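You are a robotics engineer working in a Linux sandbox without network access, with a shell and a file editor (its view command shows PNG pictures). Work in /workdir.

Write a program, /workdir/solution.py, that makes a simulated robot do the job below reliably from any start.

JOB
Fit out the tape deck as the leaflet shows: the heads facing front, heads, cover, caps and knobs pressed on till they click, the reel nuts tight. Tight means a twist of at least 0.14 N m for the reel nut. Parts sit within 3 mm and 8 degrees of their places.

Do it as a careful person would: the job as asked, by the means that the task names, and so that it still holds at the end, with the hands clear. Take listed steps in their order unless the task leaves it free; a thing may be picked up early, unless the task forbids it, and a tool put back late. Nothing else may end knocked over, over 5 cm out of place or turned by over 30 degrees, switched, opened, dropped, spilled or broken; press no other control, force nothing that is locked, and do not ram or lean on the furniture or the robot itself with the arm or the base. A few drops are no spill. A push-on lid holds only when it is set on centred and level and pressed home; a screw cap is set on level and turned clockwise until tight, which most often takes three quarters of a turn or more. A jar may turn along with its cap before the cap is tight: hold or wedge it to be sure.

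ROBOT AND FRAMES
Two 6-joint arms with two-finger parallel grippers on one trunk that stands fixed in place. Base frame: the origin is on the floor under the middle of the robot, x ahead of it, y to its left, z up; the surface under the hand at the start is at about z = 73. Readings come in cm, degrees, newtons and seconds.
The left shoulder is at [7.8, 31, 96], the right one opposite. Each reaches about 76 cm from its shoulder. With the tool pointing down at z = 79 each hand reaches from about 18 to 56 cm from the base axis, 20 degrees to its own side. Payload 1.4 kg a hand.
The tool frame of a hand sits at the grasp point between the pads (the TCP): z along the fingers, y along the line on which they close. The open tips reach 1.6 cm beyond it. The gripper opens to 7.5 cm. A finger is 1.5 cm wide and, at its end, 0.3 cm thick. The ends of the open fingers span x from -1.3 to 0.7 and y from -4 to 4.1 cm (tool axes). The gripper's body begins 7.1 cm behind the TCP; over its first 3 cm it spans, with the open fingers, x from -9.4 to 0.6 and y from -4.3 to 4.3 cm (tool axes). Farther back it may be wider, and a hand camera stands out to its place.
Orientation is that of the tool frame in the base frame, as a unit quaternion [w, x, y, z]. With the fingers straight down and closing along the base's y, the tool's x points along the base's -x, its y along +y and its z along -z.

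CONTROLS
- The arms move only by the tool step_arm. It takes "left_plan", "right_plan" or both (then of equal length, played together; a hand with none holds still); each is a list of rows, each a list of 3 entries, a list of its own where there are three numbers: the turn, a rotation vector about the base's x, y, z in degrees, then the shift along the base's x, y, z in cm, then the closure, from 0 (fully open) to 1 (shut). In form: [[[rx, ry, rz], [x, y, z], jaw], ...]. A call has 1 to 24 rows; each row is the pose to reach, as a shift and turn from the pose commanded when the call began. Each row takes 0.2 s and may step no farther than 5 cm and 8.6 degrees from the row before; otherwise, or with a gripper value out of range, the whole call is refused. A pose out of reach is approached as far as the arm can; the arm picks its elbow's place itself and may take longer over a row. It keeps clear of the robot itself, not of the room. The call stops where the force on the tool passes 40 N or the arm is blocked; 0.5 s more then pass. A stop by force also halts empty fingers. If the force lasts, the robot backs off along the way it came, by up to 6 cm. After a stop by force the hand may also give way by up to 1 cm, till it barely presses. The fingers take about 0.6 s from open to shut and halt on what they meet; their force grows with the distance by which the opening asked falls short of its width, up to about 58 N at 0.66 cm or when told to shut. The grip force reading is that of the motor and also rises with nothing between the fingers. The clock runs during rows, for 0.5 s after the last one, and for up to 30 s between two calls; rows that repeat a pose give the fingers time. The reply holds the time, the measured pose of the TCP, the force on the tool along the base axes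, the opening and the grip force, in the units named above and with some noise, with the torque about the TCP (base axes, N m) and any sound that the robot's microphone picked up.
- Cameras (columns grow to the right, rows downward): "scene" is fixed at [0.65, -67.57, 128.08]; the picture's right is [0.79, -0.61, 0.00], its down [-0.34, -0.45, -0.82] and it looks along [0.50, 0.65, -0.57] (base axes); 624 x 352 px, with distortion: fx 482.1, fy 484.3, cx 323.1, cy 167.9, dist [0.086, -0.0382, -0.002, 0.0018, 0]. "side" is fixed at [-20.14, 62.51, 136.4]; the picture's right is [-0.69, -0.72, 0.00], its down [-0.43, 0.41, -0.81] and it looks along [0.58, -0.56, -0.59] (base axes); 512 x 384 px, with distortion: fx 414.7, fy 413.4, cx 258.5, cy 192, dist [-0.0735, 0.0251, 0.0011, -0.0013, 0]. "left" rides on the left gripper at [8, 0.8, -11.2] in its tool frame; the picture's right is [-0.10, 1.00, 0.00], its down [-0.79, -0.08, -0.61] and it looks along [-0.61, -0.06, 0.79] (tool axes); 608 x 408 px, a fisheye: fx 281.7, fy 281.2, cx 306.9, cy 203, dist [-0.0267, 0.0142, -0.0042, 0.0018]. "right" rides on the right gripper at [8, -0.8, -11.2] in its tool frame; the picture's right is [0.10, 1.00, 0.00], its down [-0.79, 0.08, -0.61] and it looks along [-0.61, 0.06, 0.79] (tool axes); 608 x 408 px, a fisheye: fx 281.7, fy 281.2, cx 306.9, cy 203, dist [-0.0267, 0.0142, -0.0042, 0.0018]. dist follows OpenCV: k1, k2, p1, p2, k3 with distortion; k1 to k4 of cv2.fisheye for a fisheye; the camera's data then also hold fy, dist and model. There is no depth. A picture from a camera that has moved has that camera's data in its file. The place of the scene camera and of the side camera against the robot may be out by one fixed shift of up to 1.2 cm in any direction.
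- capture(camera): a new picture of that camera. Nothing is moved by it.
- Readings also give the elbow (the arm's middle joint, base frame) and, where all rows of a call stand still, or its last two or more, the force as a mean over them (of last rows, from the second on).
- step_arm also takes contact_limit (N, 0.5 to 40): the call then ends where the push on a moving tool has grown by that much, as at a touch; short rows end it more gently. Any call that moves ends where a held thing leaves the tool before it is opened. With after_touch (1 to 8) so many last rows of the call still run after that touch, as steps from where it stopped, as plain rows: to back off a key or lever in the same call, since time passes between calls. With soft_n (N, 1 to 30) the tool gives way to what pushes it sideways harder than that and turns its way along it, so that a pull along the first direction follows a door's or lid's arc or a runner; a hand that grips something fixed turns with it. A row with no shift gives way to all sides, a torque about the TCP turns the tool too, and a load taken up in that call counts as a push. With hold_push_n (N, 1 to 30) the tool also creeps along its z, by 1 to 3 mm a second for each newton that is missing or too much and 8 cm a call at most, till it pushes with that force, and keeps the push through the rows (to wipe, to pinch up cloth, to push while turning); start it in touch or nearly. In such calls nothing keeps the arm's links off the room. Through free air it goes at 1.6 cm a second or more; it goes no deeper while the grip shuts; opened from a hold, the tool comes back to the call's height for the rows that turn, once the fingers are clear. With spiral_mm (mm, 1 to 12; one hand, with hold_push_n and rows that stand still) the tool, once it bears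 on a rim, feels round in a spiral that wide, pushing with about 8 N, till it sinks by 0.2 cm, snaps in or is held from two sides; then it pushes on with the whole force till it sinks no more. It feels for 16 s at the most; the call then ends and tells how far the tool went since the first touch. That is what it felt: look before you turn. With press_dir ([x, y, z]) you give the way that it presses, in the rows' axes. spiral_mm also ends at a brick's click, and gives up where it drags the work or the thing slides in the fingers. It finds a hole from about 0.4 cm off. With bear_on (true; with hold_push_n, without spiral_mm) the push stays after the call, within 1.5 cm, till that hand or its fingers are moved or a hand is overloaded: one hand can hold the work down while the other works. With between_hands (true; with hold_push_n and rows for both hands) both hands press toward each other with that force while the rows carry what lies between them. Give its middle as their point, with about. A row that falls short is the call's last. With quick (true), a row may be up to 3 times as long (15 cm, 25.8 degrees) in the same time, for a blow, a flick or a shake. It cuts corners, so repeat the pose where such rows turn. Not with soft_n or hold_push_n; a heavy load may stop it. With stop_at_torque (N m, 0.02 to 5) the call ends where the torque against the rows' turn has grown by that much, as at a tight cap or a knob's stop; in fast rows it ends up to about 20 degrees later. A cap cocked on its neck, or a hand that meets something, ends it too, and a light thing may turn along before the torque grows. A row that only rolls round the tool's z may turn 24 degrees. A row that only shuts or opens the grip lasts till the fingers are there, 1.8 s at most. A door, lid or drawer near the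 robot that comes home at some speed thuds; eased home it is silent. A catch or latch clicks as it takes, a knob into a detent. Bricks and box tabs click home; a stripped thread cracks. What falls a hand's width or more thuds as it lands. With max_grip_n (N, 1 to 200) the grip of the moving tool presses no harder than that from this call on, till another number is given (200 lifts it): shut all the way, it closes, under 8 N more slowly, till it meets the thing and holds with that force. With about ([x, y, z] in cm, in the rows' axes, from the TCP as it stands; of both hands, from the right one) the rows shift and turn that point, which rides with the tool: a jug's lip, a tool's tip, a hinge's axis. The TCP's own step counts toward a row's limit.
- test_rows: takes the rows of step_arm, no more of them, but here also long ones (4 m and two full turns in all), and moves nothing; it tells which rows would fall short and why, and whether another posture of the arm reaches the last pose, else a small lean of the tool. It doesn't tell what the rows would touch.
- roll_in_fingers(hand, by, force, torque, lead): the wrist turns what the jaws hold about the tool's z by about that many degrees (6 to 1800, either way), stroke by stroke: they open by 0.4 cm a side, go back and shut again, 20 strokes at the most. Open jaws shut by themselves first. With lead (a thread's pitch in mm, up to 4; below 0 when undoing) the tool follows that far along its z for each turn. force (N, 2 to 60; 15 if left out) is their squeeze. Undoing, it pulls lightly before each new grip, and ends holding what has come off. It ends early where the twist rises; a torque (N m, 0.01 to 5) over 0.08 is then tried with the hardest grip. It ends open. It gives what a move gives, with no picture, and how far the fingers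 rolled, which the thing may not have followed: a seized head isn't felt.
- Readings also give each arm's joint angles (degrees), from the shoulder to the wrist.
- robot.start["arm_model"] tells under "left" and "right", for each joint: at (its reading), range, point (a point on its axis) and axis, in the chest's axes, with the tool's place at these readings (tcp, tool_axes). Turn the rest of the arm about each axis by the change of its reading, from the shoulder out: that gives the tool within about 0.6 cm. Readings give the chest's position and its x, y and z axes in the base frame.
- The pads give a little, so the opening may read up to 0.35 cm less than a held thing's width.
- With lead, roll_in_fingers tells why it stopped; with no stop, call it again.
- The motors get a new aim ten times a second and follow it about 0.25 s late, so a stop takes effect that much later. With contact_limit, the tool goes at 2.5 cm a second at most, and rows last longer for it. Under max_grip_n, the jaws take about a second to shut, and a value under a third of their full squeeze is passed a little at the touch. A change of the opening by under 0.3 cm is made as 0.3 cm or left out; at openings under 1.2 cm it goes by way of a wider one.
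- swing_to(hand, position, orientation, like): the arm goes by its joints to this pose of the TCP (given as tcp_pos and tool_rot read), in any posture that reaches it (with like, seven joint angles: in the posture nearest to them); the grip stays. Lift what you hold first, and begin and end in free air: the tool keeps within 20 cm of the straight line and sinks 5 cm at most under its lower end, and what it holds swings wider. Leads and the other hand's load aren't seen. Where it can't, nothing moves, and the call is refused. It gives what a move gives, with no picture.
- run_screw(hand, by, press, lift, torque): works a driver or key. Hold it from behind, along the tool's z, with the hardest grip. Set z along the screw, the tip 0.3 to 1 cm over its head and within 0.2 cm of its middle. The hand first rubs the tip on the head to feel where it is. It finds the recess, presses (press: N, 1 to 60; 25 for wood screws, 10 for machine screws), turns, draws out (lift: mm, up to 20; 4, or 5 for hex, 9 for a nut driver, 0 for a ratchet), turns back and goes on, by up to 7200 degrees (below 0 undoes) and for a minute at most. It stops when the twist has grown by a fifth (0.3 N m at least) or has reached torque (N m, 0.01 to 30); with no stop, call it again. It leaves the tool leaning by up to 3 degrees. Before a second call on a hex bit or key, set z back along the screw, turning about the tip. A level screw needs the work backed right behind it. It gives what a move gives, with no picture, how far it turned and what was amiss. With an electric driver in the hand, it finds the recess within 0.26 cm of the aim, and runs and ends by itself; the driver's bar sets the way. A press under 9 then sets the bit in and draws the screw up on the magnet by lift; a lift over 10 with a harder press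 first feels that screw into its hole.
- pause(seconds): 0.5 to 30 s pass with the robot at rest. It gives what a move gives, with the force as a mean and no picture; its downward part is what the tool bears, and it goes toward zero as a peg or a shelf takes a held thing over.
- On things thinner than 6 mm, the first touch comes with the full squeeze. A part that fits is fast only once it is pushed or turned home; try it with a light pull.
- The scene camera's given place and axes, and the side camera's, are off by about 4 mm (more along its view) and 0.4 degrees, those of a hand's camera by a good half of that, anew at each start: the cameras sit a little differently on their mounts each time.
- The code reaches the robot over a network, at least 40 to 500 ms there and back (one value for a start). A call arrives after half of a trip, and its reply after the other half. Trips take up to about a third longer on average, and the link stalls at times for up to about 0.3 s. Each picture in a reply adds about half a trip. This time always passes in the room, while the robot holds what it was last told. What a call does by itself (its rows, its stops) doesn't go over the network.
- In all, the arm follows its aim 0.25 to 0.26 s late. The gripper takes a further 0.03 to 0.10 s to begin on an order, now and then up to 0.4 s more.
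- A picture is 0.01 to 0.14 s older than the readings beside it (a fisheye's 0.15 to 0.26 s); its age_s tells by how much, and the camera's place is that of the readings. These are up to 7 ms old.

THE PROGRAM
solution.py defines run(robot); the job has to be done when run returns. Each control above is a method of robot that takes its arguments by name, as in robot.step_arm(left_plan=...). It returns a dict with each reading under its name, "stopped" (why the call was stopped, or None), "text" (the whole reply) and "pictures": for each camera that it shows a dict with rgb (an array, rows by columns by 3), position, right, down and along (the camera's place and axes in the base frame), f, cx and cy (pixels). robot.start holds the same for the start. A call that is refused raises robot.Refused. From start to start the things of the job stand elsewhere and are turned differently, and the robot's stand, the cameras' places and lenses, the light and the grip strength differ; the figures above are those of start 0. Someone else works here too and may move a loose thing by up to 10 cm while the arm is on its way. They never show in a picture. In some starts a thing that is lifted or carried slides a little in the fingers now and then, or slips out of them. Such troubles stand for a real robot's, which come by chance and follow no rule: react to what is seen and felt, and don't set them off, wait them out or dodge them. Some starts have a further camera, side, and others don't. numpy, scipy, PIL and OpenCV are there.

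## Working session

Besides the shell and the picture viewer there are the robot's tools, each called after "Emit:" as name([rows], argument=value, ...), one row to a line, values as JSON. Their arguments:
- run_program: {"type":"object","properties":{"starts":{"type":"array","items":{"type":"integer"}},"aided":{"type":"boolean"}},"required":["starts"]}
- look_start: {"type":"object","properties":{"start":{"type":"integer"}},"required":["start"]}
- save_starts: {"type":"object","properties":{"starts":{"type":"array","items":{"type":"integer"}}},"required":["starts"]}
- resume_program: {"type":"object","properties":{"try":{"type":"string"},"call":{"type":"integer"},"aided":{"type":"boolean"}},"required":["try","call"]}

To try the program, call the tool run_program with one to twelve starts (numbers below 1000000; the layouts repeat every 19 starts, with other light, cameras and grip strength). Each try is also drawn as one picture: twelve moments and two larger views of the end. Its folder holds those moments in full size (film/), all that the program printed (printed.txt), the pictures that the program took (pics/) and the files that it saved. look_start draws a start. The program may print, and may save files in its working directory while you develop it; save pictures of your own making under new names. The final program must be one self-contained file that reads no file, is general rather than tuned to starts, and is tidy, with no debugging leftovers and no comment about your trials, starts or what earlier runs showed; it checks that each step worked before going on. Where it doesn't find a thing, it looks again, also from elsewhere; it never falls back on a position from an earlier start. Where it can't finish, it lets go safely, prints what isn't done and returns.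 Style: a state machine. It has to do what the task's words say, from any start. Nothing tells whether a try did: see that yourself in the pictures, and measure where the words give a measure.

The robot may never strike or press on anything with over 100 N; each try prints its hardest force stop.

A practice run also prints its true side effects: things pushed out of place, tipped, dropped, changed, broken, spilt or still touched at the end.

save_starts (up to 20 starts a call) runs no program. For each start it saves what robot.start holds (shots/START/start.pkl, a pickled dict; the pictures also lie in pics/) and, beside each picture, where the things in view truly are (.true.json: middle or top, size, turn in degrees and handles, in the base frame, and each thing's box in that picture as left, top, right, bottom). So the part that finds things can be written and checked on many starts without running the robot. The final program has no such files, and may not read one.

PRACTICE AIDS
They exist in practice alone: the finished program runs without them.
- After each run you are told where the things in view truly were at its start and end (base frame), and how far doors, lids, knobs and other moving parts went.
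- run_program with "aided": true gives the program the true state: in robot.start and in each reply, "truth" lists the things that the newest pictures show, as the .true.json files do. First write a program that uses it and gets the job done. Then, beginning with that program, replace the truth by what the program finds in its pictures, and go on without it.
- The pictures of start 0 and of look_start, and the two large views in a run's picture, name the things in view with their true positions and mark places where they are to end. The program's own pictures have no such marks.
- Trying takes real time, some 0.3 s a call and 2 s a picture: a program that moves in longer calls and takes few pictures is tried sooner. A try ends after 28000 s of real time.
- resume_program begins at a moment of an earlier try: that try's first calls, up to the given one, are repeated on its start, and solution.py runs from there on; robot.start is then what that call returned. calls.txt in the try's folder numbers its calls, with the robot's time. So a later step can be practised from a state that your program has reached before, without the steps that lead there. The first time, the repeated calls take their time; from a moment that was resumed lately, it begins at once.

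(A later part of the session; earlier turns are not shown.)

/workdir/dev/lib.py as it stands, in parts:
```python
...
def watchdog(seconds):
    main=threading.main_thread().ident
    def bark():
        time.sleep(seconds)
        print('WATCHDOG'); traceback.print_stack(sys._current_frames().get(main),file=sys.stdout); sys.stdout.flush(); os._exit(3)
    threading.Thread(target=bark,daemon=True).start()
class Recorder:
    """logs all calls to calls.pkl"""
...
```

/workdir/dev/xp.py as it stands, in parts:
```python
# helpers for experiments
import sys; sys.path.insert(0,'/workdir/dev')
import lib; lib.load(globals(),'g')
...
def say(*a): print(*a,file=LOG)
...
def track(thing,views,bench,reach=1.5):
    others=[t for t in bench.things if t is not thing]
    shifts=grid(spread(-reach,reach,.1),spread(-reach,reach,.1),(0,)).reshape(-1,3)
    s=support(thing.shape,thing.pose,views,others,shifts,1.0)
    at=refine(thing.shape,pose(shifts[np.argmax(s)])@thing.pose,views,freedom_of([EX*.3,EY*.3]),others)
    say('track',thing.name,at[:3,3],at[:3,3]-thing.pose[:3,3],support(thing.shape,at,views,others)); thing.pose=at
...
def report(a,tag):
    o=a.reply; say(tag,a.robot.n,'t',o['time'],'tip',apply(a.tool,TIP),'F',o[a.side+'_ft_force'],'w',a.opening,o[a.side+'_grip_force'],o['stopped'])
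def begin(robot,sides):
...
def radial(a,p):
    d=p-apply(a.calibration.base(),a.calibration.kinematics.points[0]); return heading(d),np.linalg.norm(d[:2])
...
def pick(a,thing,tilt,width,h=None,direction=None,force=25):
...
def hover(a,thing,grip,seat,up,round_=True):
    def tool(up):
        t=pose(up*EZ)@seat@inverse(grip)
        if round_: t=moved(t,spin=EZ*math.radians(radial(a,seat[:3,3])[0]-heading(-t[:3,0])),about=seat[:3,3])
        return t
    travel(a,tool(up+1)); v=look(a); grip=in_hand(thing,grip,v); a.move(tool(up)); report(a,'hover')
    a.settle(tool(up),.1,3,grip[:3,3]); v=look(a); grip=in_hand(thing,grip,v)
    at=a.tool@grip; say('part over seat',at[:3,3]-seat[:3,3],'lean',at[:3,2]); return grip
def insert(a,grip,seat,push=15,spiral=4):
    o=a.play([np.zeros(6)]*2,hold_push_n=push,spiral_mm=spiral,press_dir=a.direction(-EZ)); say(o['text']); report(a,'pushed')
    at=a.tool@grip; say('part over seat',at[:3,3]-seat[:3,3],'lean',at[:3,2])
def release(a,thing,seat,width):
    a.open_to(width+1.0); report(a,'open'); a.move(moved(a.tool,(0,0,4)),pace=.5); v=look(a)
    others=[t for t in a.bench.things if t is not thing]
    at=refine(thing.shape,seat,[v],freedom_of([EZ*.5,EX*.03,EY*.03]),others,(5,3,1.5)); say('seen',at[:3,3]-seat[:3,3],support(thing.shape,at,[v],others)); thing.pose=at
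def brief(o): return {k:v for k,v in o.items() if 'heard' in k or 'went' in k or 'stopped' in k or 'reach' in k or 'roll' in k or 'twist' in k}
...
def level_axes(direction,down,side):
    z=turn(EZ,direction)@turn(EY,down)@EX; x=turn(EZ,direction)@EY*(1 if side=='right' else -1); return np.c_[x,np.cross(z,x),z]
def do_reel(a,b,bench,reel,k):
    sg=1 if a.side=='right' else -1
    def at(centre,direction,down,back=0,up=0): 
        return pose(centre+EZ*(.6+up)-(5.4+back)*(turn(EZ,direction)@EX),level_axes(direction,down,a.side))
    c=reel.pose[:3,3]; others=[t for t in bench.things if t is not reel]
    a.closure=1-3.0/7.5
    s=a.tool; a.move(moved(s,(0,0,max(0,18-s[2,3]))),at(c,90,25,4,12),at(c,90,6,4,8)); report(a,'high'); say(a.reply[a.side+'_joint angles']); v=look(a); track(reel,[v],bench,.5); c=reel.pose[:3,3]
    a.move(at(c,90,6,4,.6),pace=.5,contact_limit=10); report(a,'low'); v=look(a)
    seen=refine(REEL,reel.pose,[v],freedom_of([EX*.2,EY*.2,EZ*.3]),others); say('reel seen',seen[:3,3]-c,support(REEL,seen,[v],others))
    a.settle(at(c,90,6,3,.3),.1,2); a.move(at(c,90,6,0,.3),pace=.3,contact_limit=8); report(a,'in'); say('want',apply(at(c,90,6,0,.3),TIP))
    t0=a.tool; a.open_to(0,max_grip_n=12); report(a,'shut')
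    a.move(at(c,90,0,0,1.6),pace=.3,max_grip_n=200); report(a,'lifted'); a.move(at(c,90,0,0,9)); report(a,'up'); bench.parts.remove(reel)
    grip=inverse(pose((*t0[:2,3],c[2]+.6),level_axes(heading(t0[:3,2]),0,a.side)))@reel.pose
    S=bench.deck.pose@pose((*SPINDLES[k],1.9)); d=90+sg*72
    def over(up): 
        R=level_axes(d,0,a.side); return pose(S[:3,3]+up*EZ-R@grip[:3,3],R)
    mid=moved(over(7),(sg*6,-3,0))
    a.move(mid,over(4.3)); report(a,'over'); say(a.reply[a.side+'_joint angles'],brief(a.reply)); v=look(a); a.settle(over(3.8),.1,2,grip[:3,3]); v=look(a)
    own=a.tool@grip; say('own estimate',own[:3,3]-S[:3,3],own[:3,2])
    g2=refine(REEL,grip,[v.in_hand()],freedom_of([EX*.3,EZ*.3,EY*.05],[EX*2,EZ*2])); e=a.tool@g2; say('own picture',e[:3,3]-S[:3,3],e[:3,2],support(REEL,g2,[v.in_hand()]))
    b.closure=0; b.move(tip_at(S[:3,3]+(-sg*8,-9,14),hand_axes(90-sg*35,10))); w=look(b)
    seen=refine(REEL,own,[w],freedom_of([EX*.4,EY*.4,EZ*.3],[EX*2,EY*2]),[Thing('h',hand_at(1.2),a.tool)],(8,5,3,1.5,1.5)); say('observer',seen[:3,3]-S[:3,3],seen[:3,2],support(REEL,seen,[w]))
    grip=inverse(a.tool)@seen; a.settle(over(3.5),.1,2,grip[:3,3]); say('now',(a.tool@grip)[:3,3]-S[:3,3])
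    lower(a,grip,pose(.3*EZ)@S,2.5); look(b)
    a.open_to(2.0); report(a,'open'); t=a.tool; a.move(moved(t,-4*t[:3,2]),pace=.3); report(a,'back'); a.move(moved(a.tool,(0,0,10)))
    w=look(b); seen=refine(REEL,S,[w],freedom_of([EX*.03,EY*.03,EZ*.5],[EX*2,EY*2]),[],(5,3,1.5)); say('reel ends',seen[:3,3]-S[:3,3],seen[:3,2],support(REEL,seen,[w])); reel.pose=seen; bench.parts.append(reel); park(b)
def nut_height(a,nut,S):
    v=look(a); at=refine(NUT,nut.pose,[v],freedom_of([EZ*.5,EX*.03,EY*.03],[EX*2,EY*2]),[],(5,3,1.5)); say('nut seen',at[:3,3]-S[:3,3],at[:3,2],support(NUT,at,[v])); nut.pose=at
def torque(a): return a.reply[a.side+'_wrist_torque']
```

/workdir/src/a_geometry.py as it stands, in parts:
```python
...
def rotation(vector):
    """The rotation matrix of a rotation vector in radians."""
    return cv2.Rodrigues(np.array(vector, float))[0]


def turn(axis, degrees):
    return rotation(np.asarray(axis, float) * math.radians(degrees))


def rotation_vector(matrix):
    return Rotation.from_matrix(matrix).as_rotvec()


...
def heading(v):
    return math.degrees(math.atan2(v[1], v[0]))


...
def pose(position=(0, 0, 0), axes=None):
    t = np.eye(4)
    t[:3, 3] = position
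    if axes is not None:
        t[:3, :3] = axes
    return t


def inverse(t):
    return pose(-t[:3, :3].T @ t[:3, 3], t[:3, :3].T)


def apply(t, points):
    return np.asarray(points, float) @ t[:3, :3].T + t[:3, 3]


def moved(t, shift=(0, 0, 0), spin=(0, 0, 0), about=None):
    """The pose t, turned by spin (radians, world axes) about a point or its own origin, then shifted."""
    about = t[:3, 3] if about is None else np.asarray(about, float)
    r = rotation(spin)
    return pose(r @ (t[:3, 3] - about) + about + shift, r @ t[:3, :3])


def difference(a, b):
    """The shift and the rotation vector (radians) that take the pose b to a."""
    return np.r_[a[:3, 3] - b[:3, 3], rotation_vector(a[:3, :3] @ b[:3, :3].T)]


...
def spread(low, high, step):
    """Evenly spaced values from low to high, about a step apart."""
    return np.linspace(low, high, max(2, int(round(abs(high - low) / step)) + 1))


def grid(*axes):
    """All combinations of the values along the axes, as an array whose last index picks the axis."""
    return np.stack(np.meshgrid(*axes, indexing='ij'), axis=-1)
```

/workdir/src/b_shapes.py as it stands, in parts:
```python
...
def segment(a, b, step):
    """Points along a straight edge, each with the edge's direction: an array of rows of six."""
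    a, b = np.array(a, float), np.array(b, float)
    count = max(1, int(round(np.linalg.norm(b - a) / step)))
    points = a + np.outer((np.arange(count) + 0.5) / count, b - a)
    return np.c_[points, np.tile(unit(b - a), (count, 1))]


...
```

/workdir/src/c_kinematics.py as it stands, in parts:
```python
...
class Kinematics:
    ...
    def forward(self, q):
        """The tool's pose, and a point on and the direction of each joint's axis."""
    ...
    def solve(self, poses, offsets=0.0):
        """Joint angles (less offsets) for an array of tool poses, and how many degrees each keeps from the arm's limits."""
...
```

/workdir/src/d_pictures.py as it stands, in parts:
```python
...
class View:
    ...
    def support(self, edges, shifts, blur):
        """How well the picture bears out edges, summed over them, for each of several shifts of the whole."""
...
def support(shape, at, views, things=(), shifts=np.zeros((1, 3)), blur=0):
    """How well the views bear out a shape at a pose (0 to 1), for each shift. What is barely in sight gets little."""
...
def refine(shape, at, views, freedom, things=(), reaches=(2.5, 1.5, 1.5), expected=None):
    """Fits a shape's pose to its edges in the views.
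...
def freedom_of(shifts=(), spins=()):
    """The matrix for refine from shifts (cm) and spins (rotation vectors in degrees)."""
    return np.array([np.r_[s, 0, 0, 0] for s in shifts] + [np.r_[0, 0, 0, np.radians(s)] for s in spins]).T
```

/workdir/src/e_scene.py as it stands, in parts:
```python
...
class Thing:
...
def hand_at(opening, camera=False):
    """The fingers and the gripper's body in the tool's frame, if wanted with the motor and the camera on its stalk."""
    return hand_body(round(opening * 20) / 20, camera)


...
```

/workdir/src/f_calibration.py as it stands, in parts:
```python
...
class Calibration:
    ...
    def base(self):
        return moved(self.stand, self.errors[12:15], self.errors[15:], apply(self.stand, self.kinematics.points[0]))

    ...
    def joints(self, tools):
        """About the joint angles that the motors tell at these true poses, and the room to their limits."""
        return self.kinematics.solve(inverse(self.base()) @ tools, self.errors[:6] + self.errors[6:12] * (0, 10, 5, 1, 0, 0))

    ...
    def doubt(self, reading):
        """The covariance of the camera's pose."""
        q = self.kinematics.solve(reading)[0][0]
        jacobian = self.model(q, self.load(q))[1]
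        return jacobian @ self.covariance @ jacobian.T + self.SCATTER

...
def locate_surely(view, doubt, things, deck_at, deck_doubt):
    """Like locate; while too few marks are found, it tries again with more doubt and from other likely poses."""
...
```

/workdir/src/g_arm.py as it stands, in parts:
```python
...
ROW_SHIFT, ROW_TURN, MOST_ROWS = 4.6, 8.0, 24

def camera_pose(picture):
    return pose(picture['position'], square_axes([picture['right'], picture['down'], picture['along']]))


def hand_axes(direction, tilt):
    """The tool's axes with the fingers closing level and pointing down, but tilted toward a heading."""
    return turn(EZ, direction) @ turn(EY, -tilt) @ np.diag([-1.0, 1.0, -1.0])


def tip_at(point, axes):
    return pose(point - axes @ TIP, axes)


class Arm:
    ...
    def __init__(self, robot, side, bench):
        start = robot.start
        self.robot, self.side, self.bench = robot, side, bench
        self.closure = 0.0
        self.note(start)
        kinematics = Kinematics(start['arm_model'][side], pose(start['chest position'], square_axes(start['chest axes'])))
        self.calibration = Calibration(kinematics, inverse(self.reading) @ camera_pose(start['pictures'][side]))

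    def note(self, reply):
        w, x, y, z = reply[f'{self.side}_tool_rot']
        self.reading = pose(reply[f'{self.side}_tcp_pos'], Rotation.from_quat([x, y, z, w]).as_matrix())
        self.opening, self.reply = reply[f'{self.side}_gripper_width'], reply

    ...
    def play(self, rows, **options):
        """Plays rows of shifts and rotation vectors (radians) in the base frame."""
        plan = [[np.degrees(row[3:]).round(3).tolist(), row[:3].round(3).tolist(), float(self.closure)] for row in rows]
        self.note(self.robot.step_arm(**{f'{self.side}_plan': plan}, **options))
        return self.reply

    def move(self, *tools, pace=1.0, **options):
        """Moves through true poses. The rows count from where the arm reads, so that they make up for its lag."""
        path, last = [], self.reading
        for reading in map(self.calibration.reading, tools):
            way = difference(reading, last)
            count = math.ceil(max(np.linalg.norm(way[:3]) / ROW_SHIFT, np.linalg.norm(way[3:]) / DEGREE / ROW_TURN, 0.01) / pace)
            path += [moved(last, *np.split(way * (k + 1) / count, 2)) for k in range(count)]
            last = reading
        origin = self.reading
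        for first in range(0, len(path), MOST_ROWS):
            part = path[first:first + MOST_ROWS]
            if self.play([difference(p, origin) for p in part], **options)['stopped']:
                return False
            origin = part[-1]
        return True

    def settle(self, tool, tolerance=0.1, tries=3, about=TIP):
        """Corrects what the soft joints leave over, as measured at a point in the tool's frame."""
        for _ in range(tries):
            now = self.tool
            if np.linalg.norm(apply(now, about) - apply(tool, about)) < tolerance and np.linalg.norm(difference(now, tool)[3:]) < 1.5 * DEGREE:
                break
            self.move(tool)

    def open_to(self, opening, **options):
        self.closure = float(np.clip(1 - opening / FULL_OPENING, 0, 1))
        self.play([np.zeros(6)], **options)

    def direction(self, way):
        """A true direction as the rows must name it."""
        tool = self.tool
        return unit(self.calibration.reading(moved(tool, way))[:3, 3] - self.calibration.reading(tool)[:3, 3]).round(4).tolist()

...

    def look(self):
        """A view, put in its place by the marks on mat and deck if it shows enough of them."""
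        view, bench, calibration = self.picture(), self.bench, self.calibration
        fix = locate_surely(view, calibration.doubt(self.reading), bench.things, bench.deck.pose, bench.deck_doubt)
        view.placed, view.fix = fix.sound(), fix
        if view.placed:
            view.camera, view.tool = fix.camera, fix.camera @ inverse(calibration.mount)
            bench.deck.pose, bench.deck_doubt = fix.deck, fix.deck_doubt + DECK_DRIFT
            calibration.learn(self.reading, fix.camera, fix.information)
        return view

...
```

View /workdir/v/a.png

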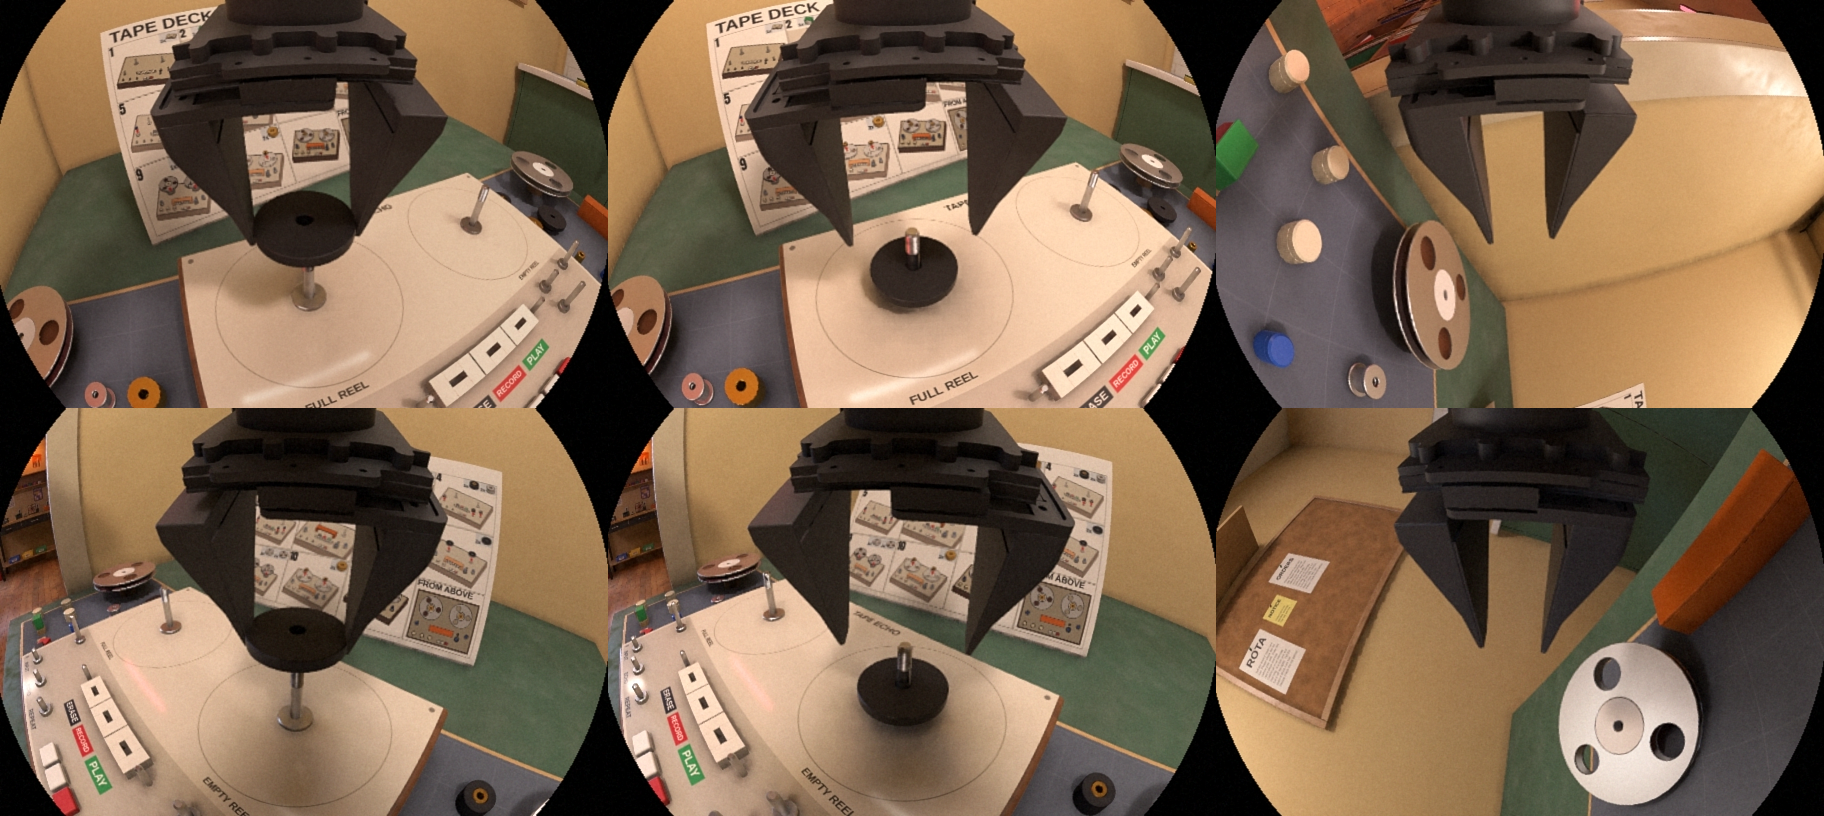

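```bash
cd /workdir; python - <<'E'
import re
s=open('src/g_arm.py').read()
old=s[s.index("    def move(self"):s.index("    def settle(")]
new='''    def follow(self, path, origin, **options):
        """Plays a path of readings, in as few calls as may be, as rows that count from an origin."""
        while path:
            rows = np.array([difference(p, origin) for p in path[:MOST_ROWS]])
            jumps = np.nonzero(np.linalg.norm(np.diff(rows[:, 3:], axis=0), axis=1) > 8.5 * DEGREE)[0]
            count = jumps[0] + 1 if len(jumps) else len(rows)
            reply = self.play(rows[:count], **options)
            if reply['stopped'] or 'out of reach' in reply['text']:
                self.aim = self.reading
                return False
            self.aim = origin = path[count - 1]
            path = path[count:]
        return True

    def move(self, *tools, pace=1.0, steady=False, **options):
        """Moves in straight lines through true poses.

        The rows count from where the arm reads, which makes up for its lag; if steady, from where it last aimed.
        """
        path = [self.aim if steady else self.reading]
        for reading in map(self.calibration.reading, tools):
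            way, last = difference(reading, path[-1]), path[-1]
            count = math.ceil(max(rows_for(way), 0.01) / pace)
            path += [moved(last, *np.split(way * (k + 1) / count, 2)) for k in range(count)]
        return self.follow(path[1:], path[0], **options)

    def swing(self, *tools, **options):
        """Moves through true poses with each joint turning evenly between them, so that none meets its end."""
        kinematics = self.calibration.kinematics
        corners = kinematics.solve([self.reading] + [self.calibration.reading(t) for t in tools])[0]
        path = []
        for a, b in zip(corners, corners[1:]):
            fine = [kinematics.forward(a + (b - a) * f)[0] for f in np.linspace(0, 1, 17)]
            cost = np.cumsum([0] + [rows_for(difference(q, p)) + 1e-6 for p, q in zip(fine, fine[1:])])
            shares = np.interp(np.linspace(0, cost[-1], math.ceil(cost[-1] * 1.03) + 1)[1:], cost, np.linspace(0, 1, 17))
            path += [kinematics.forward(a + (b - a) * f)[0] for f in shares]
        return self.follow(path, self.reading, **options)

'''
s=s.replace(old,new)
s=s.replace('''def camera_pose(picture):''','''def rows_for(way):
    return max(np.linalg.norm(way[:3]) / ROW_SHIFT, np.linalg.norm(way[3:]) / DEGREE / ROW_TURN)


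def camera_pose(picture):''')
s=s.replace('''        self.note(start)
''','''        self.note(start)
        self.aim = self.reading
''')
s=s.replace("locate_surely(view, calibration.doubt(self.reading), bench.things,","locate_surely(view, calibration.doubt(self.reading), bench.things + list(held),").replace("def look(self):","def look(self, held=()):")
open('src/g_arm.py','w').write(s)
E
cat >> dev/xp.py <<'E'
def travel(a,t,z=14):
    s=a.tool; w=[moved(s,(0,0,max(0,z-apply(s,TIP)[2]))),moved(t,(0,0,max(0,z-apply(t,TIP)[2]))),t]
    say('room',a.calibration.joints(np.array(w))[1]); 
    if not a.swing(*w): say('TRAVEL FAILED',brief(a.reply))
def look(a,held=()):
    v=a.look(held); say('look',a.robot.n,v.placed,v.fix.on_mat,v.fix.on_deck); return v
def in_hand(thing,grip,view):
    v=view.in_hand(); down=-view.tool[2,:3]*(1,0,1)
    shifts=(grid(spread(-.16,.16,.08),(0,),spread(-.16,.16,.08)).reshape(-1,3)[None]+np.outer(spread(0,.8,.1),down)[:,None]).reshape(-1,3)
    s=support(thing.shape,grip,[v],(),shifts,.7)-.05*np.linalg.norm(shifts,axis=1)
    at=refine(thing.shape,pose(shifts[np.argmax(s)])@grip,[v],freedom_of([EX*.1,EZ*.1,EY*.05],[EY*3,EX*1]))
    d=difference(at,grip); say('in hand',d[:3],np.degrees(d[3:]),support(thing.shape,at,[v])); return at
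def hover(a,thing,grip,seat,up,round_=True):
    def tool(up):
        t=pose(up*EZ)@seat@inverse(grip)
        if round_: t=moved(t,spin=EZ*math.radians(radial(a,seat[:3,3])[0]-heading(-t[:3,0])),about=seat[:3,3])
        return t
    held=lambda:[Thing('h',thing.shape,a.tool@grip)]
    travel(a,tool(up+.6)); v=look(a,held()); grip=in_hand(thing,grip,v); a.move(tool(up)); report(a,'hover')
    v=look(a,held()); grip=in_hand(thing,grip,v); a.settle(tool(up),.1,2,grip[:3,3])
    at=a.tool@grip; say('part over seat',at[:3,3]-seat[:3,3],'lean',at[:3,2]); return grip
def rel(a,grip,S,tag,pt=(0,0,0)):
    at=inverse(S)@a.tool@grip; o=a.reply
    say(tag,a.robot.n,'t',o['time'],'at',apply(at,pt),'rot',np.degrees(rotation_vector(at[:3,:3])),'F',np.array(o[a.side+'_ft_force'])@a.calibration.base()[:3,:3].T@S[:3,:3],o.get('heard'),(o['stopped'] or '')[:60]); return apply(at,pt)
def lower(a,grip,seat,top,press=None):
    at=a.tool@grip; goal=moved(a.tool,seat[:3,3]-at[:3,3]); goal[2,3]=a.tool[2,3]-(at[2,3]-seat[2,3])+max(top-.8,-.2)
    a.move(goal,pace=.15); p=rel(a,grip,seat,'lowered')
    if p[2]>top-.35:
        o=a.play([np.zeros(6)]*2,hold_push_n=press or 10,spiral_mm=5,press_dir=a.direction(-EZ)); p=rel(a,grip,seat,'spiral'); say(brief(o))
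    else:
        a.move(moved(goal,(0,0,-max(top-.8,-.2)-(.8 if press else .1))),pace=.15,steady=True); rel(a,grip,seat,'down')
def do_reel(a,b,bench,reel,k):
    sg=1 if a.side=='right' else -1; d=90+sg*(50 if sg>0 else 40)
    def at(centre,direction,down,back=0,up=0): 
        return pose(centre+EZ*(.6+up)-(5.6+back)*(turn(EZ,direction)@EX),level_axes(direction,down,a.side))
    c=reel.pose[:3,3]; others=[t for t in bench.things if t is not reel]
    a.closure=1-3.2/7.5
    travel(a,at(c,d,25,3.5,6),16); report(a,'high'); say(a.reply[a.side+'_joint angles']); v=look(a); track(reel,[v],bench,.5); c=reel.pose[:3,3]
    a.move(at(c,d,12,3.3,.9),pace=.5); report(a,'low'); say(brief(a.reply),a.reply[a.side+'_joint angles']); v=look(a)
    seen=refine(REEL,reel.pose,[v],freedom_of([EX*.2,EY*.2,EZ*.3]),others); say('reel seen',seen[:3,3]-c,support(REEL,seen,[v],others))
    a.move(at(c,d,12,0,.4),pace=.3); report(a,'in'); say('want',apply(at(c,d,12,0,.4),TIP)); look(a)
    t0=a.tool; a.open_to(0,max_grip_n=8); report(a,'shut'); look(a)
    a.move(at(c,d,4,0,1.6),pace=.3,max_grip_n=200); report(a,'lifted'); say(brief(a.reply)); a.move(at(c,d,8,0,9)); report(a,'up'); bench.parts.remove(reel)
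    grip=inverse(pose((*t0[:2,3],c[2]+.6),level_axes(heading(t0[:3,2]),0,a.side)))@reel.pose
    S=bench.deck.pose@pose((*SPINDLES[k],1.9)); d=90+sg*(80 if sg>0 else 70); S=S@pose(axes=turn(EZ,heading((level_axes(d,0,a.side)@grip[:3,:3])[:,0])))
    def over(up): 
        R=level_axes(d,2.5,a.side); return pose(S[:3,3]+up*EZ-R@grip[:3,3],R)
    held=lambda:[Thing('h',REEL,a.tool@grip)]
    travel(a,over(4.3),14); report(a,'over'); say(a.reply[a.side+'_joint angles'],brief(a.reply)); v=look(a,held()); a.settle(over(3.8),.1,2,grip[:3,3]); v=look(a,held())
    own=a.tool@grip; say('own estimate',own[:3,3]-S[:3,3],own[:3,2])
    g2=refine(REEL,grip,[v.in_hand()],freedom_of([EX*.3,EZ*.3,EY*.05],[EX*2,EZ*2]),(),(6,3,1.5,1.5)); e=a.tool@g2; say('own picture',e[:3,3]-S[:3,3],e[:3,2],support(REEL,g2,[v.in_hand()]))
    b.closure=0; travel(b,tip_at(S[:3,3]+(-sg*9,-6,13),hand_axes(90+sg*-35,5)),20); w=look(b,held()+[Thing('h',hand_at(1.2,True),a.tool)])
    seen=refine(REEL,own,[w],freedom_of([EX*.4,EY*.4,EZ*.3],[EX*2,EY*2]),[Thing('h',hand_at(1.2,True),a.tool)],(8,5,3,1.5,1.5)); say('observer',seen[:3,3]-S[:3,3],seen[:3,2],support(REEL,seen,[w]))
    grip=inverse(a.tool)@seen; a.settle(over(3.5),.1,2,grip[:3,3]); rel(a,grip,S,'now')
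    lower(a,grip,pose(.5*EZ)@S,2.3); look(b,held()); look(a,held())
    a.open_to(2.2); report(a,'open'); t=a.tool; a.move(moved(t,-3.5*t[:3,2]),pace=.3); report(a,'back'); a.move(moved(a.tool,(0,0,10))); say(brief(a.reply))
    w=look(b,[Thing('h',REEL,S)]); seen=refine(REEL,S,[w],freedom_of([EX*.03,EY*.03,EZ*.5],[EX*2,EY*2]),[],(5,3,1.5)); say('reel ends',seen[:3,3]-S[:3,3],seen[:3,2],support(REEL,seen,[w])); reel.pose=seen; bench.parts.append(reel); park(b)
def park(a):
    sg=1 if a.side=='left' else -1
    t=a.tool; a.swing(moved(t,(0,0,max(0,17-t[2,3]))),a.calibration.base()@pose((27,sg*38,97),hand_axes(0,0)))
E
cat > solution.py <<'E'
import sys,os; sys.path.insert(0,'/workdir/dev')
from xp import *
def simple(a,name,shape,xy,seat,top,w,tilt,h=None,press=None,keep=False):
    bench=a.bench; say('=====',name); th=Thing(name,shape,pose(xy)); bench.parts.append(th)
    grip=pick(a,th,tilt,w,h=h); S=bench.deck.pose@pose(seat); bench.parts.remove(th)
    grip=hover(a,th,grip,S,top-seat[2]+.7); lower(a,grip,S,top-seat[2],press)
    if keep: th.pose=a.tool@grip; return th,S,grip
    release(a,th,S,w); bench.parts.append(th)
BLADE=np.array([0,0,-.65])
def blade_at(S,grip,off,lean=(0,0)):
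    return S@pose(off,rotation(np.radians([*lean,0])))@pose(-BLADE)@inverse(grip)
def corner(a,grip,S,err,lean=(10,-5),slide=.45,press=.45):
    # lean about x by +10 lowers the -y edge; about y by -5 lowers the -x edge
    w=-np.array([1,1,0.]); e=np.r_[err,0]; up=.09
    a.move(blade_at(S,grip,e-w*(.15,.1,0)+EZ*(.4+up),lean)); a.settle(blade_at(S,grip,e-w*(.15,.1,0)+EZ*(.4+up),lean),.08,1,apply(grip,BLADE)); rel(a,grip,S,' start',BLADE)
    a.move(blade_at(S,grip,e-w*(.15,.1,0)+EZ*(up-press*.7),lean),blade_at(S,grip,e+w*slide+EZ*(up-press),lean),pace=.05); rel(a,grip,S,' slid',BLADE)
    a.move(blade_at(S,grip,e+w*slide*.7+EZ*(-press-.1)),blade_at(S,grip,e+EZ*(-press-.2)),pace=.2,steady=True); p=rel(a,grip,S,' straight',BLADE)
    return p[2]<-.22
def run(robot):
    lib.watchdog(1700); robot=lib.Recorder(robot); n=int(os.getcwd().split('start')[-1])//19
    bench,arms=begin(robot,['right','left'] if n!=4 else ['left']); L,R=arms['left'],arms['right']; rng=np.random.default_rng(0)
    if n==0:
        simple(R,'table',REEL_TABLE,(28.5,1.5,0),(*SPINDLES[1],.3),4.7,5.4,25,1.0); do_reel(R,L,bench,bench.parts[1],1)
        a=R; nut,S,grip=simple(a,'nut',NUT,(22.8,2.5,0),(*SPINDLES[1],3.1),4.7,2.9,35,1.1,keep=True)
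        a.open_to(4.2); nut_height(a,nut,S); d0=radial(a,S[:3,3])[0]
        for k in range(9):
            at=lambda d:tip_at(np.r_[S[:2,3],nut.pose[2,3]+1.0],hand_axes(d0+d,35))
            a.move(*[at(d) for d in np.linspace(0 if k==0 else -35,35,10)[1:]]); a.settle(at(35),.15,1); a.open_to(0,max_grip_n=15); say('before',torque(a)); t=a.tool
            a.move(*[moved(t,(0,0,-.001*d),-EZ*d*DEGREE,S[:3,3]) for d in np.arange(7,71,7)],stop_at_torque=.2); report(a,'turned'); say(np.degrees(difference(a.tool,t)[3:]),torque(a),brief(a.reply))
            a.open_to(4.2); nut_height(a,nut,S)
        a.move(moved(a.tool,(0,0,5)))
    if n==1:
        simple(L,'table',REEL_TABLE,(-23.5,10,0),(*SPINDLES[0],.3),4.7,5.4,15,1.0); do_reel(L,R,bench,bench.parts[0],0)
        a=L; nut,S,grip=simple(a,'nut',NUT,(-22.8,2.5,0),(*SPINDLES[0],3.1),4.7,2.9,0,.9,keep=True)
        a.open_to(4.2); nut_height(a,nut,S)
        for k in range(5):
            a.note(robot.roll_in_fingers(hand='left',by=180,force=15,torque=.2,lead=1.0)); report(a,'rolled'); say([l for l in a.reply['text'].split('\n') if not l.startswith(('left_','right_','chest'))],torque(a)); a.closure=1-a.opening/7.5; nut_height(a,nut,S)
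        a.move(moved(a.tool,(0,0,5)))
    if n==4:
        a=L
        say('===== head'); th=Thing('head',HEAD,pose((-33.8,-10.7,1.0))); bench.parts.append(th)
        grip=pick(a,th,20,1.6,h=.5,direction=90,force=200); S=bench.deck.pose@pose((*SLOTS[2],.8)); bench.parts.remove(th)
        grip=hover(a,th,grip,S,1.2,False)
        for k in range(22):
            e=np.r_[rng.uniform(-.05,.05,2),0]
            a.move(blade_at(S,grip,e+EZ*.35)); rel(a,grip,S,' top',BLADE)
            t=a.tool; a.move(moved(t,(0,0,-.9)),pace=.07); p=rel(a,grip,S,'PECK',BLADE)
            if a.reply.get('heard'): break
            a.move(t,steady=True)
        grip=in_hand(th,grip,look(a))
        for k in range(8):
            ok=corner(a,grip,S,rng.uniform(-.08,.08,2)); say('CORNER',ok)
            if k==7 or a.reply.get('heard'): break
            a.move(blade_at(S,grip,EZ*.6),steady=True); grip=in_hand(th,grip,look(a))
        for z in (.3,.6,.9,1.2,1.5,1.8):
            a.move(blade_at(S,grip,-EZ*(.65+z)),steady=True); rel(a,grip,S,'press %.1f'%z,BLADE)
            if a.reply.get('heard') or a.reply['stopped']: break
        a.move(blade_at(S,grip,-EZ*.65),steady=True); rel(a,grip,S,'relaxed',BLADE); release(a,th,S,1.7)
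    if n==3:
        a=R
        say('===== cover'); th=Thing('cover',COVER,pose((40.2,-7.5,0),turn(EZ,90))); bench.parts.append(th)
        def take(flip,tilt):
            a.closure=.2; g=lambda up:tip_at(apply(th.pose,(0,0,1.6+up)),hand_axes(heading(th.pose[:3,0])+flip,tilt))
            travel(a,g(5),9); v=look(a); track(th,[v],bench,.6); th.pose=refine(COVER,th.pose,[v],freedom_of([EX*.2,EY*.2],[EZ*3])); a.move(g(2)); a.move(g(0),pace=.3); report(a,'down'); a.open_to(0,max_grip_n=40); report(a,'shut'); grip=inverse(a.tool)@th.pose; a.move(moved(a.tool,(0,0,3))); return grip
        grip=take(0,0); P=pose((33,-8,0.05),turn(EZ,-10)); travel(a,pose(2*EZ)@P@inverse(grip),8); a.move(P@inverse(grip),pace=.3); a.open_to(5); th.pose=pose((33,-8,0),turn(EZ,-10)); a.move(moved(a.tool,(0,0,5)))
        grip=take(180,0); bench.parts.remove(th)
        S=bench.deck.pose@pose((0,-5.2,0)); grip=hover(a,th,grip,S,2.6,False)
        for k in range(10):
            e=np.r_[rng.uniform(-.05,.05,2),0]
            a.move(S@pose(e+EZ*2.2)@inverse(grip)); rel(a,grip,S,' top')
            t=a.tool; a.move(moved(t,(0,0,-1.1)),pace=.07); p=rel(a,grip,S,'PECK')
            if a.reply.get('heard'): break
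            a.move(t,steady=True)
        lower(a,grip,S,1.8,25); a.play([np.zeros(6)]*8,hold_push_n=25,press_dir=a.direction(-EZ)); rel(a,grip,S,'held'); release(a,th,S,3.6); park(a)
        a=L; say('===== head'); th=Thing('head',HEAD,pose((-22.2,-10.7,1.0))); bench.parts.append(th)
E
python - <<'E'
s=open('/workdir/solution.py').read()
s=s.replace("        a=L; say('===== head'); th=Thing('head',HEAD,pose((-22.2,-10.7,1.0))); bench.parts.append(th)\n","")
s=s.replace("""    if n==3:
        a=R
""","""    if n==3:
        a=L; say('===== head'); th=Thing('head',HEAD,pose((-22.2,-10.7,1.0))); bench.parts.append(th)
        grip=pick(a,th,20,1.6,h=.5,direction=90,force=200); S=bench.deck.pose@pose((*SLOTS[0],.8)); bench.parts.remove(th)
        grip=hover(a,th,grip,S,1.2,False); a.move(blade_at(S,grip,EZ*.3,(6,-4))); rel(a,grip,S,'lean',BLADE)
        o=a.play([np.zeros(6)]*2,hold_push_n=12,spiral_mm=3,press_dir=a.direction(-EZ)); rel(a,grip,S,'spiral',BLADE); say(brief(o)); in_hand(th,grip,look(a))
        t=a.tool; p=apply(t@grip,BLADE); a.move(moved(t,spin=np.radians([-6,4,0]),about=p),pace=.3); rel(a,grip,S,'straight',BLADE)
        o=a.play([np.zeros(6)]*10,hold_push_n=25,press_dir=a.direction(-EZ)); rel(a,grip,S,'held',BLADE); say(brief(o)); release(a,th,S,1.7); park(a)
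        a=R
""")
open('/workdir/solution.py','w').write(s)
E
python -c "
import ast;ast.parse(open('/workdir/solution.py').read())"; cd /tmp && python -c "
import sys; sys.path.insert(0,'/workdir/dev'); import xp"
```

```text
(no output)
```

Emit:
run_program(starts=[0,19,57,76])

```text
start 0: the program ran to its end; ended at 208 s after 121 calls; force stops 0; side effects: none; picture: runs/012_start0/film.png
truly, at the start (base frame, cm): tape deck middle [44.4, 7.7, 78.7], turned -90.0 degrees; reel table middle [54.4, 31.2, 74.7], turned -90.0 degrees; full tape reel middle [52.4, 43.2, 77.7], turned -90.0 degrees; reel table middle [45.9, -20.8, 74.7], turned 85.0 degrees; empty tape reel middle [52.4, -27.8, 77.7], turned -90.0 degrees; guide roller middle [47.4, 35.3, 74.7], turned 56.0 degrees; guide roller middle [27.7, -22.9, 74.2], turned -114.0 degrees; pinch roller middle [53.2, -15.5, 74.7], turned 0.0 degrees; capstan sleeve middle [38.7, -16.6, 75.0], turned 85.0 degrees; reel nut middle [46.9, 30.5, 74.7], turned -90.0 degrees; reel nut middle [46.9, -15.1, 74.7], turned -90.0 degrees; roller cap middle [39.9, 35.7, 74.7], turned -90.0 degrees; roller cap middle [33.7, -14.5, 74.7], turned -90.0 degrees; roller cap middle [33.7, -20.3, 74.7], turned -90.0 degrees; control knob middle [39.9, 41.5, 74.7], turned -90.0 degrees; control knob middle [39.9, 47.3, 74.7], turned -90.0 degrees
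truly, at the end (base frame, cm): tape deck middle [44.4, 7.7, 78.7], turned -90.0 degrees; reel table middle [54.4, 31.2, 74.7], turned -90.0 degrees; full tape reel middle [52.4, 43.2, 77.7], turned -90.0 degrees; reel table middle [51.5, -3.8, 79.9], turned -46.0 degrees; empty tape reel middle [48.0, -23.7, 76.5], turned -90.0 degrees; guide roller middle [47.4, 35.3, 74.7], turned 56.0 degrees; guide roller middle [27.7, -22.9, 74.2], turned -114.0 degrees; pinch roller middle [53.2, -15.5, 74.7], turned 0.0 degrees; capstan sleeve middle [38.7, -16.6, 75.0], turned 85.0 degrees; reel nut middle [46.9, 30.5, 74.7], turned -90.0 degrees; reel nut middle [49.4, -0.8, 83.4], turned 21.0 degrees; roller cap middle [39.9, 35.7, 74.7], turned -90.0 degrees; roller cap middle [33.7, -14.5, 74.7], turned -90.0 degrees; roller cap middle [33.7, -20.3, 74.7], turned -90.0 degrees; control knob middle [39.9, 41.5, 74.7], turned -90.0 degrees; control knob middle [39.9, 47.3, 74.7], turned -90.0 degrees

start 19: the program ran to its end; ended at 201 s after 81 calls; force stops 0; side effects: none; picture: runs/012_start19/film.png
truly, at the start (base frame, cm): tape deck middle [44.4, 7.7, 78.7], turned -90.0 degrees; reel table middle [54.4, 31.2, 74.7], turned -90.0 degrees; full tape reel middle [52.4, 43.2, 77.7], turned -90.0 degrees; reel table middle [45.9, -20.8, 74.7], turned 85.0 degrees; empty tape reel middle [52.4, -27.8, 77.7], turned -90.0 degrees; guide roller middle [47.4, 35.3, 74.7], turned 56.0 degrees; guide roller middle [27.7, -22.9, 74.2], turned -114.0 degrees; pinch roller middle [53.2, -15.5, 74.7], turned 0.0 degrees; capstan sleeve middle [38.7, -16.6, 75.0], turned 85.0 degrees; reel nut middle [46.9, 30.5, 74.7], turned -90.0 degrees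; reel nut middle [46.9, -15.1, 74.7], turned -90.0 degrees; roller cap middle [39.9, 35.7, 74.7], turned -90.0 degrees; roller cap middle [33.7, -14.5, 74.7], turned -90.0 degrees; roller cap middle [33.7, -20.3, 74.7], turned -90.0 degrees; control knob middle [39.9, 41.5, 74.7], turned -90.0 degrees; control knob middle [39.9, 47.3, 74.7], turned -90.0 degrees
truly, at the end (base frame, cm): tape deck middle [44.4, 7.7, 78.7], turned -90.0 degrees; reel table middle [49.4, 16.3, 80.0], turned -109.0 degrees; full tape reel middle [52.4, 43.2, 77.7], turned -90.0 degrees; reel table middle [45.9, -20.8, 74.7], turned 85.0 degrees; empty tape reel middle [52.4, -27.8, 77.7], turned -90.0 degrees; guide roller middle [47.4, 35.3, 74.7], turned 56.0 degrees; guide roller middle [27.7, -22.9, 74.2], turned -114.0 degrees; pinch roller middle [53.2, -15.5, 74.7], turned 0.0 degrees; capstan sleeve middle [38.7, -16.6, 75.0], turned 85.0 degrees; reel nut middle [49.4, 16.2, 83.6], turned 161.0 degrees; reel nut middle [46.9, -15.1, 74.7], turned -90.0 degrees; roller cap middle [39.9, 35.7, 74.7], turned -90.0 degrees; roller cap middle [33.7, -14.5, 74.7], turned -90.0 degrees; roller cap middle [33.7, -20.3, 74.7], turned -90.0 degrees; control knob middle [39.9, 41.5, 74.7], turned -90.0 degrees; control knob middle [39.9, 47.3, 74.7], turned -90.0 degrees

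start 57: the program ran to its end; ended at 98 s after 63 calls; force stops 1, the hardest at 40 N; side effects: none; picture: runs/012_start57/film.png
truly, at the start (base frame, cm): tape deck middle [44.4, 7.7, 78.7], turned -90.0 degrees; reel table middle [54.4, 31.2, 74.7], turned -90.0 degrees; full tape reel middle [52.4, 43.2, 77.7], turned -90.0 degrees; reel table middle [45.9, -20.8, 74.7], turned 85.0 degrees; empty tape reel middle [52.4, -27.8, 77.7], turned -90.0 degrees; guide roller middle [47.4, 35.3, 74.7], turned 56.0 degrees; guide roller middle [27.7, -22.9, 74.2], turned -114.0 degrees; pinch roller middle [53.2, -15.5, 74.7], turned 0.0 degrees; capstan sleeve middle [38.7, -16.6, 75.0], turned 85.0 degrees; reel nut middle [46.9, 30.5, 74.7], turned -90.0 degrees; reel nut middle [46.9, -15.1, 74.7], turned -90.0 degrees; roller cap middle [39.9, 35.7, 74.7], turned -90.0 degrees; roller cap middle [33.7, -14.5, 74.7], turned -90.0 degrees; roller cap middle [33.7, -20.3, 74.7], turned -90.0 degrees; control knob middle [39.9, 41.5, 74.7], turned -90.0 degrees; control knob middle [39.9, 47.3, 74.7], turned -90.0 degrees
truly, at the end (base frame, cm): tape deck middle [44.4, 7.7, 78.7], turned -90.0 degrees; reel table middle [54.4, 31.2, 74.7], turned -90.0 degrees; full tape reel middle [52.4, 43.2, 77.7], turned -90.0 degrees; reel table middle [45.9, -20.8, 74.7], turned 85.0 degrees; empty tape reel middle [52.4, -27.8, 77.7], turned -90.0 degrees; guide roller middle [47.4, 35.3, 74.7], turned 56.0 degrees; guide roller middle [27.7, -22.9, 74.2], turned -114.0 degrees; pinch roller middle [53.2, -15.5, 74.7], turned 0.0 degrees; capstan sleeve middle [38.7, -16.6, 75.0], turned 85.0 degrees; reel nut middle [46.9, 30.5, 74.7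], turned -90.0 degrees; reel nut middle [46.9, -15.1, 74.7], turned -90.0 degrees; roller cap middle [39.9, 35.7, 74.7], turned -90.0 degrees; roller cap middle [33.7, -14.5, 74.7], turned -90.0 degrees; roller cap middle [33.7, -20.3, 74.7], turned -90.0 degrees; control knob middle [39.9, 41.5, 74.7], turned -90.0 degrees; control knob middle [39.9, 47.3, 74.7], turned -90.0 degrees

start 76: the program ran to its end; ended at 168 s after 138 calls; force stops 0; side effects: none; picture: runs/012_start76/film.png
truly, at the start (base frame, cm): tape deck middle [44.4, 7.7, 78.7], turned -90.0 degrees; reel table middle [54.4, 31.2, 74.7], turned -90.0 degrees; full tape reel middle [52.4, 43.2, 77.7], turned -90.0 degrees; reel table middle [45.9, -20.8, 74.7], turned 85.0 degrees; empty tape reel middle [52.4, -27.8, 77.7], turned -90.0 degrees; guide roller middle [47.4, 35.3, 74.7], turned 56.0 degrees; guide roller middle [27.7, -22.9, 74.2], turned -114.0 degrees; pinch roller middle [53.2, -15.5, 74.7], turned 0.0 degrees; capstan sleeve middle [38.7, -16.6, 75.0], turned 85.0 degrees; reel nut middle [46.9, 30.5, 74.7], turned -90.0 degrees; reel nut middle [46.9, -15.1, 74.7], turned -90.0 degrees; roller cap middle [39.9, 35.7, 74.7], turned -90.0 degrees; roller cap middle [33.7, -14.5, 74.7], turned -90.0 degrees; roller cap middle [33.7, -20.3, 74.7], turned -90.0 degrees; control knob middle [39.9, 41.5, 74.7], turned -90.0 degrees; control knob middle [39.9, 47.3, 74.7], turned -90.0 degrees
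truly, at the end (base frame, cm): tape deck middle [44.4, 7.7, 78.7], turned -90.0 degrees; reel table middle [54.4, 31.2, 74.7], turned -90.0 degrees; full tape reel middle [52.4, 43.2, 77.7], turned -90.0 degrees; reel table middle [45.9, -20.8, 74.7], turned 85.0 degrees; empty tape reel middle [52.4, -27.8, 77.7], turned -90.0 degrees; guide roller middle [47.4, 35.3, 74.7], turned 56.0 degrees; guide roller middle [27.7, -22.9, 74.2], turned -114.0 degrees; pinch roller middle [53.2, -15.5, 74.7], turned 0.0 degrees; capstan sleeve middle [38.7, -16.6, 75.0], turned 85.0 degrees; reel nut middle [46.9, 30.5, 74.7], turned -90.0 degrees; reel nut middle [46.9, -15.1, 74.7], turned -90.0 degrees; roller cap middle [39.9, 35.7, 74.7], turned -90.0 degrees; roller cap middle [33.7, -14.5, 74.7], turned -90.0 degrees; roller cap middle [33.7, -20.3, 74.7], turned -90.0 degrees; control knob middle [39.9, 41.5, 74.7], turned -90.0 degrees; control knob middle [39.9, 47.3, 74.7], turned -90.0 degrees
```

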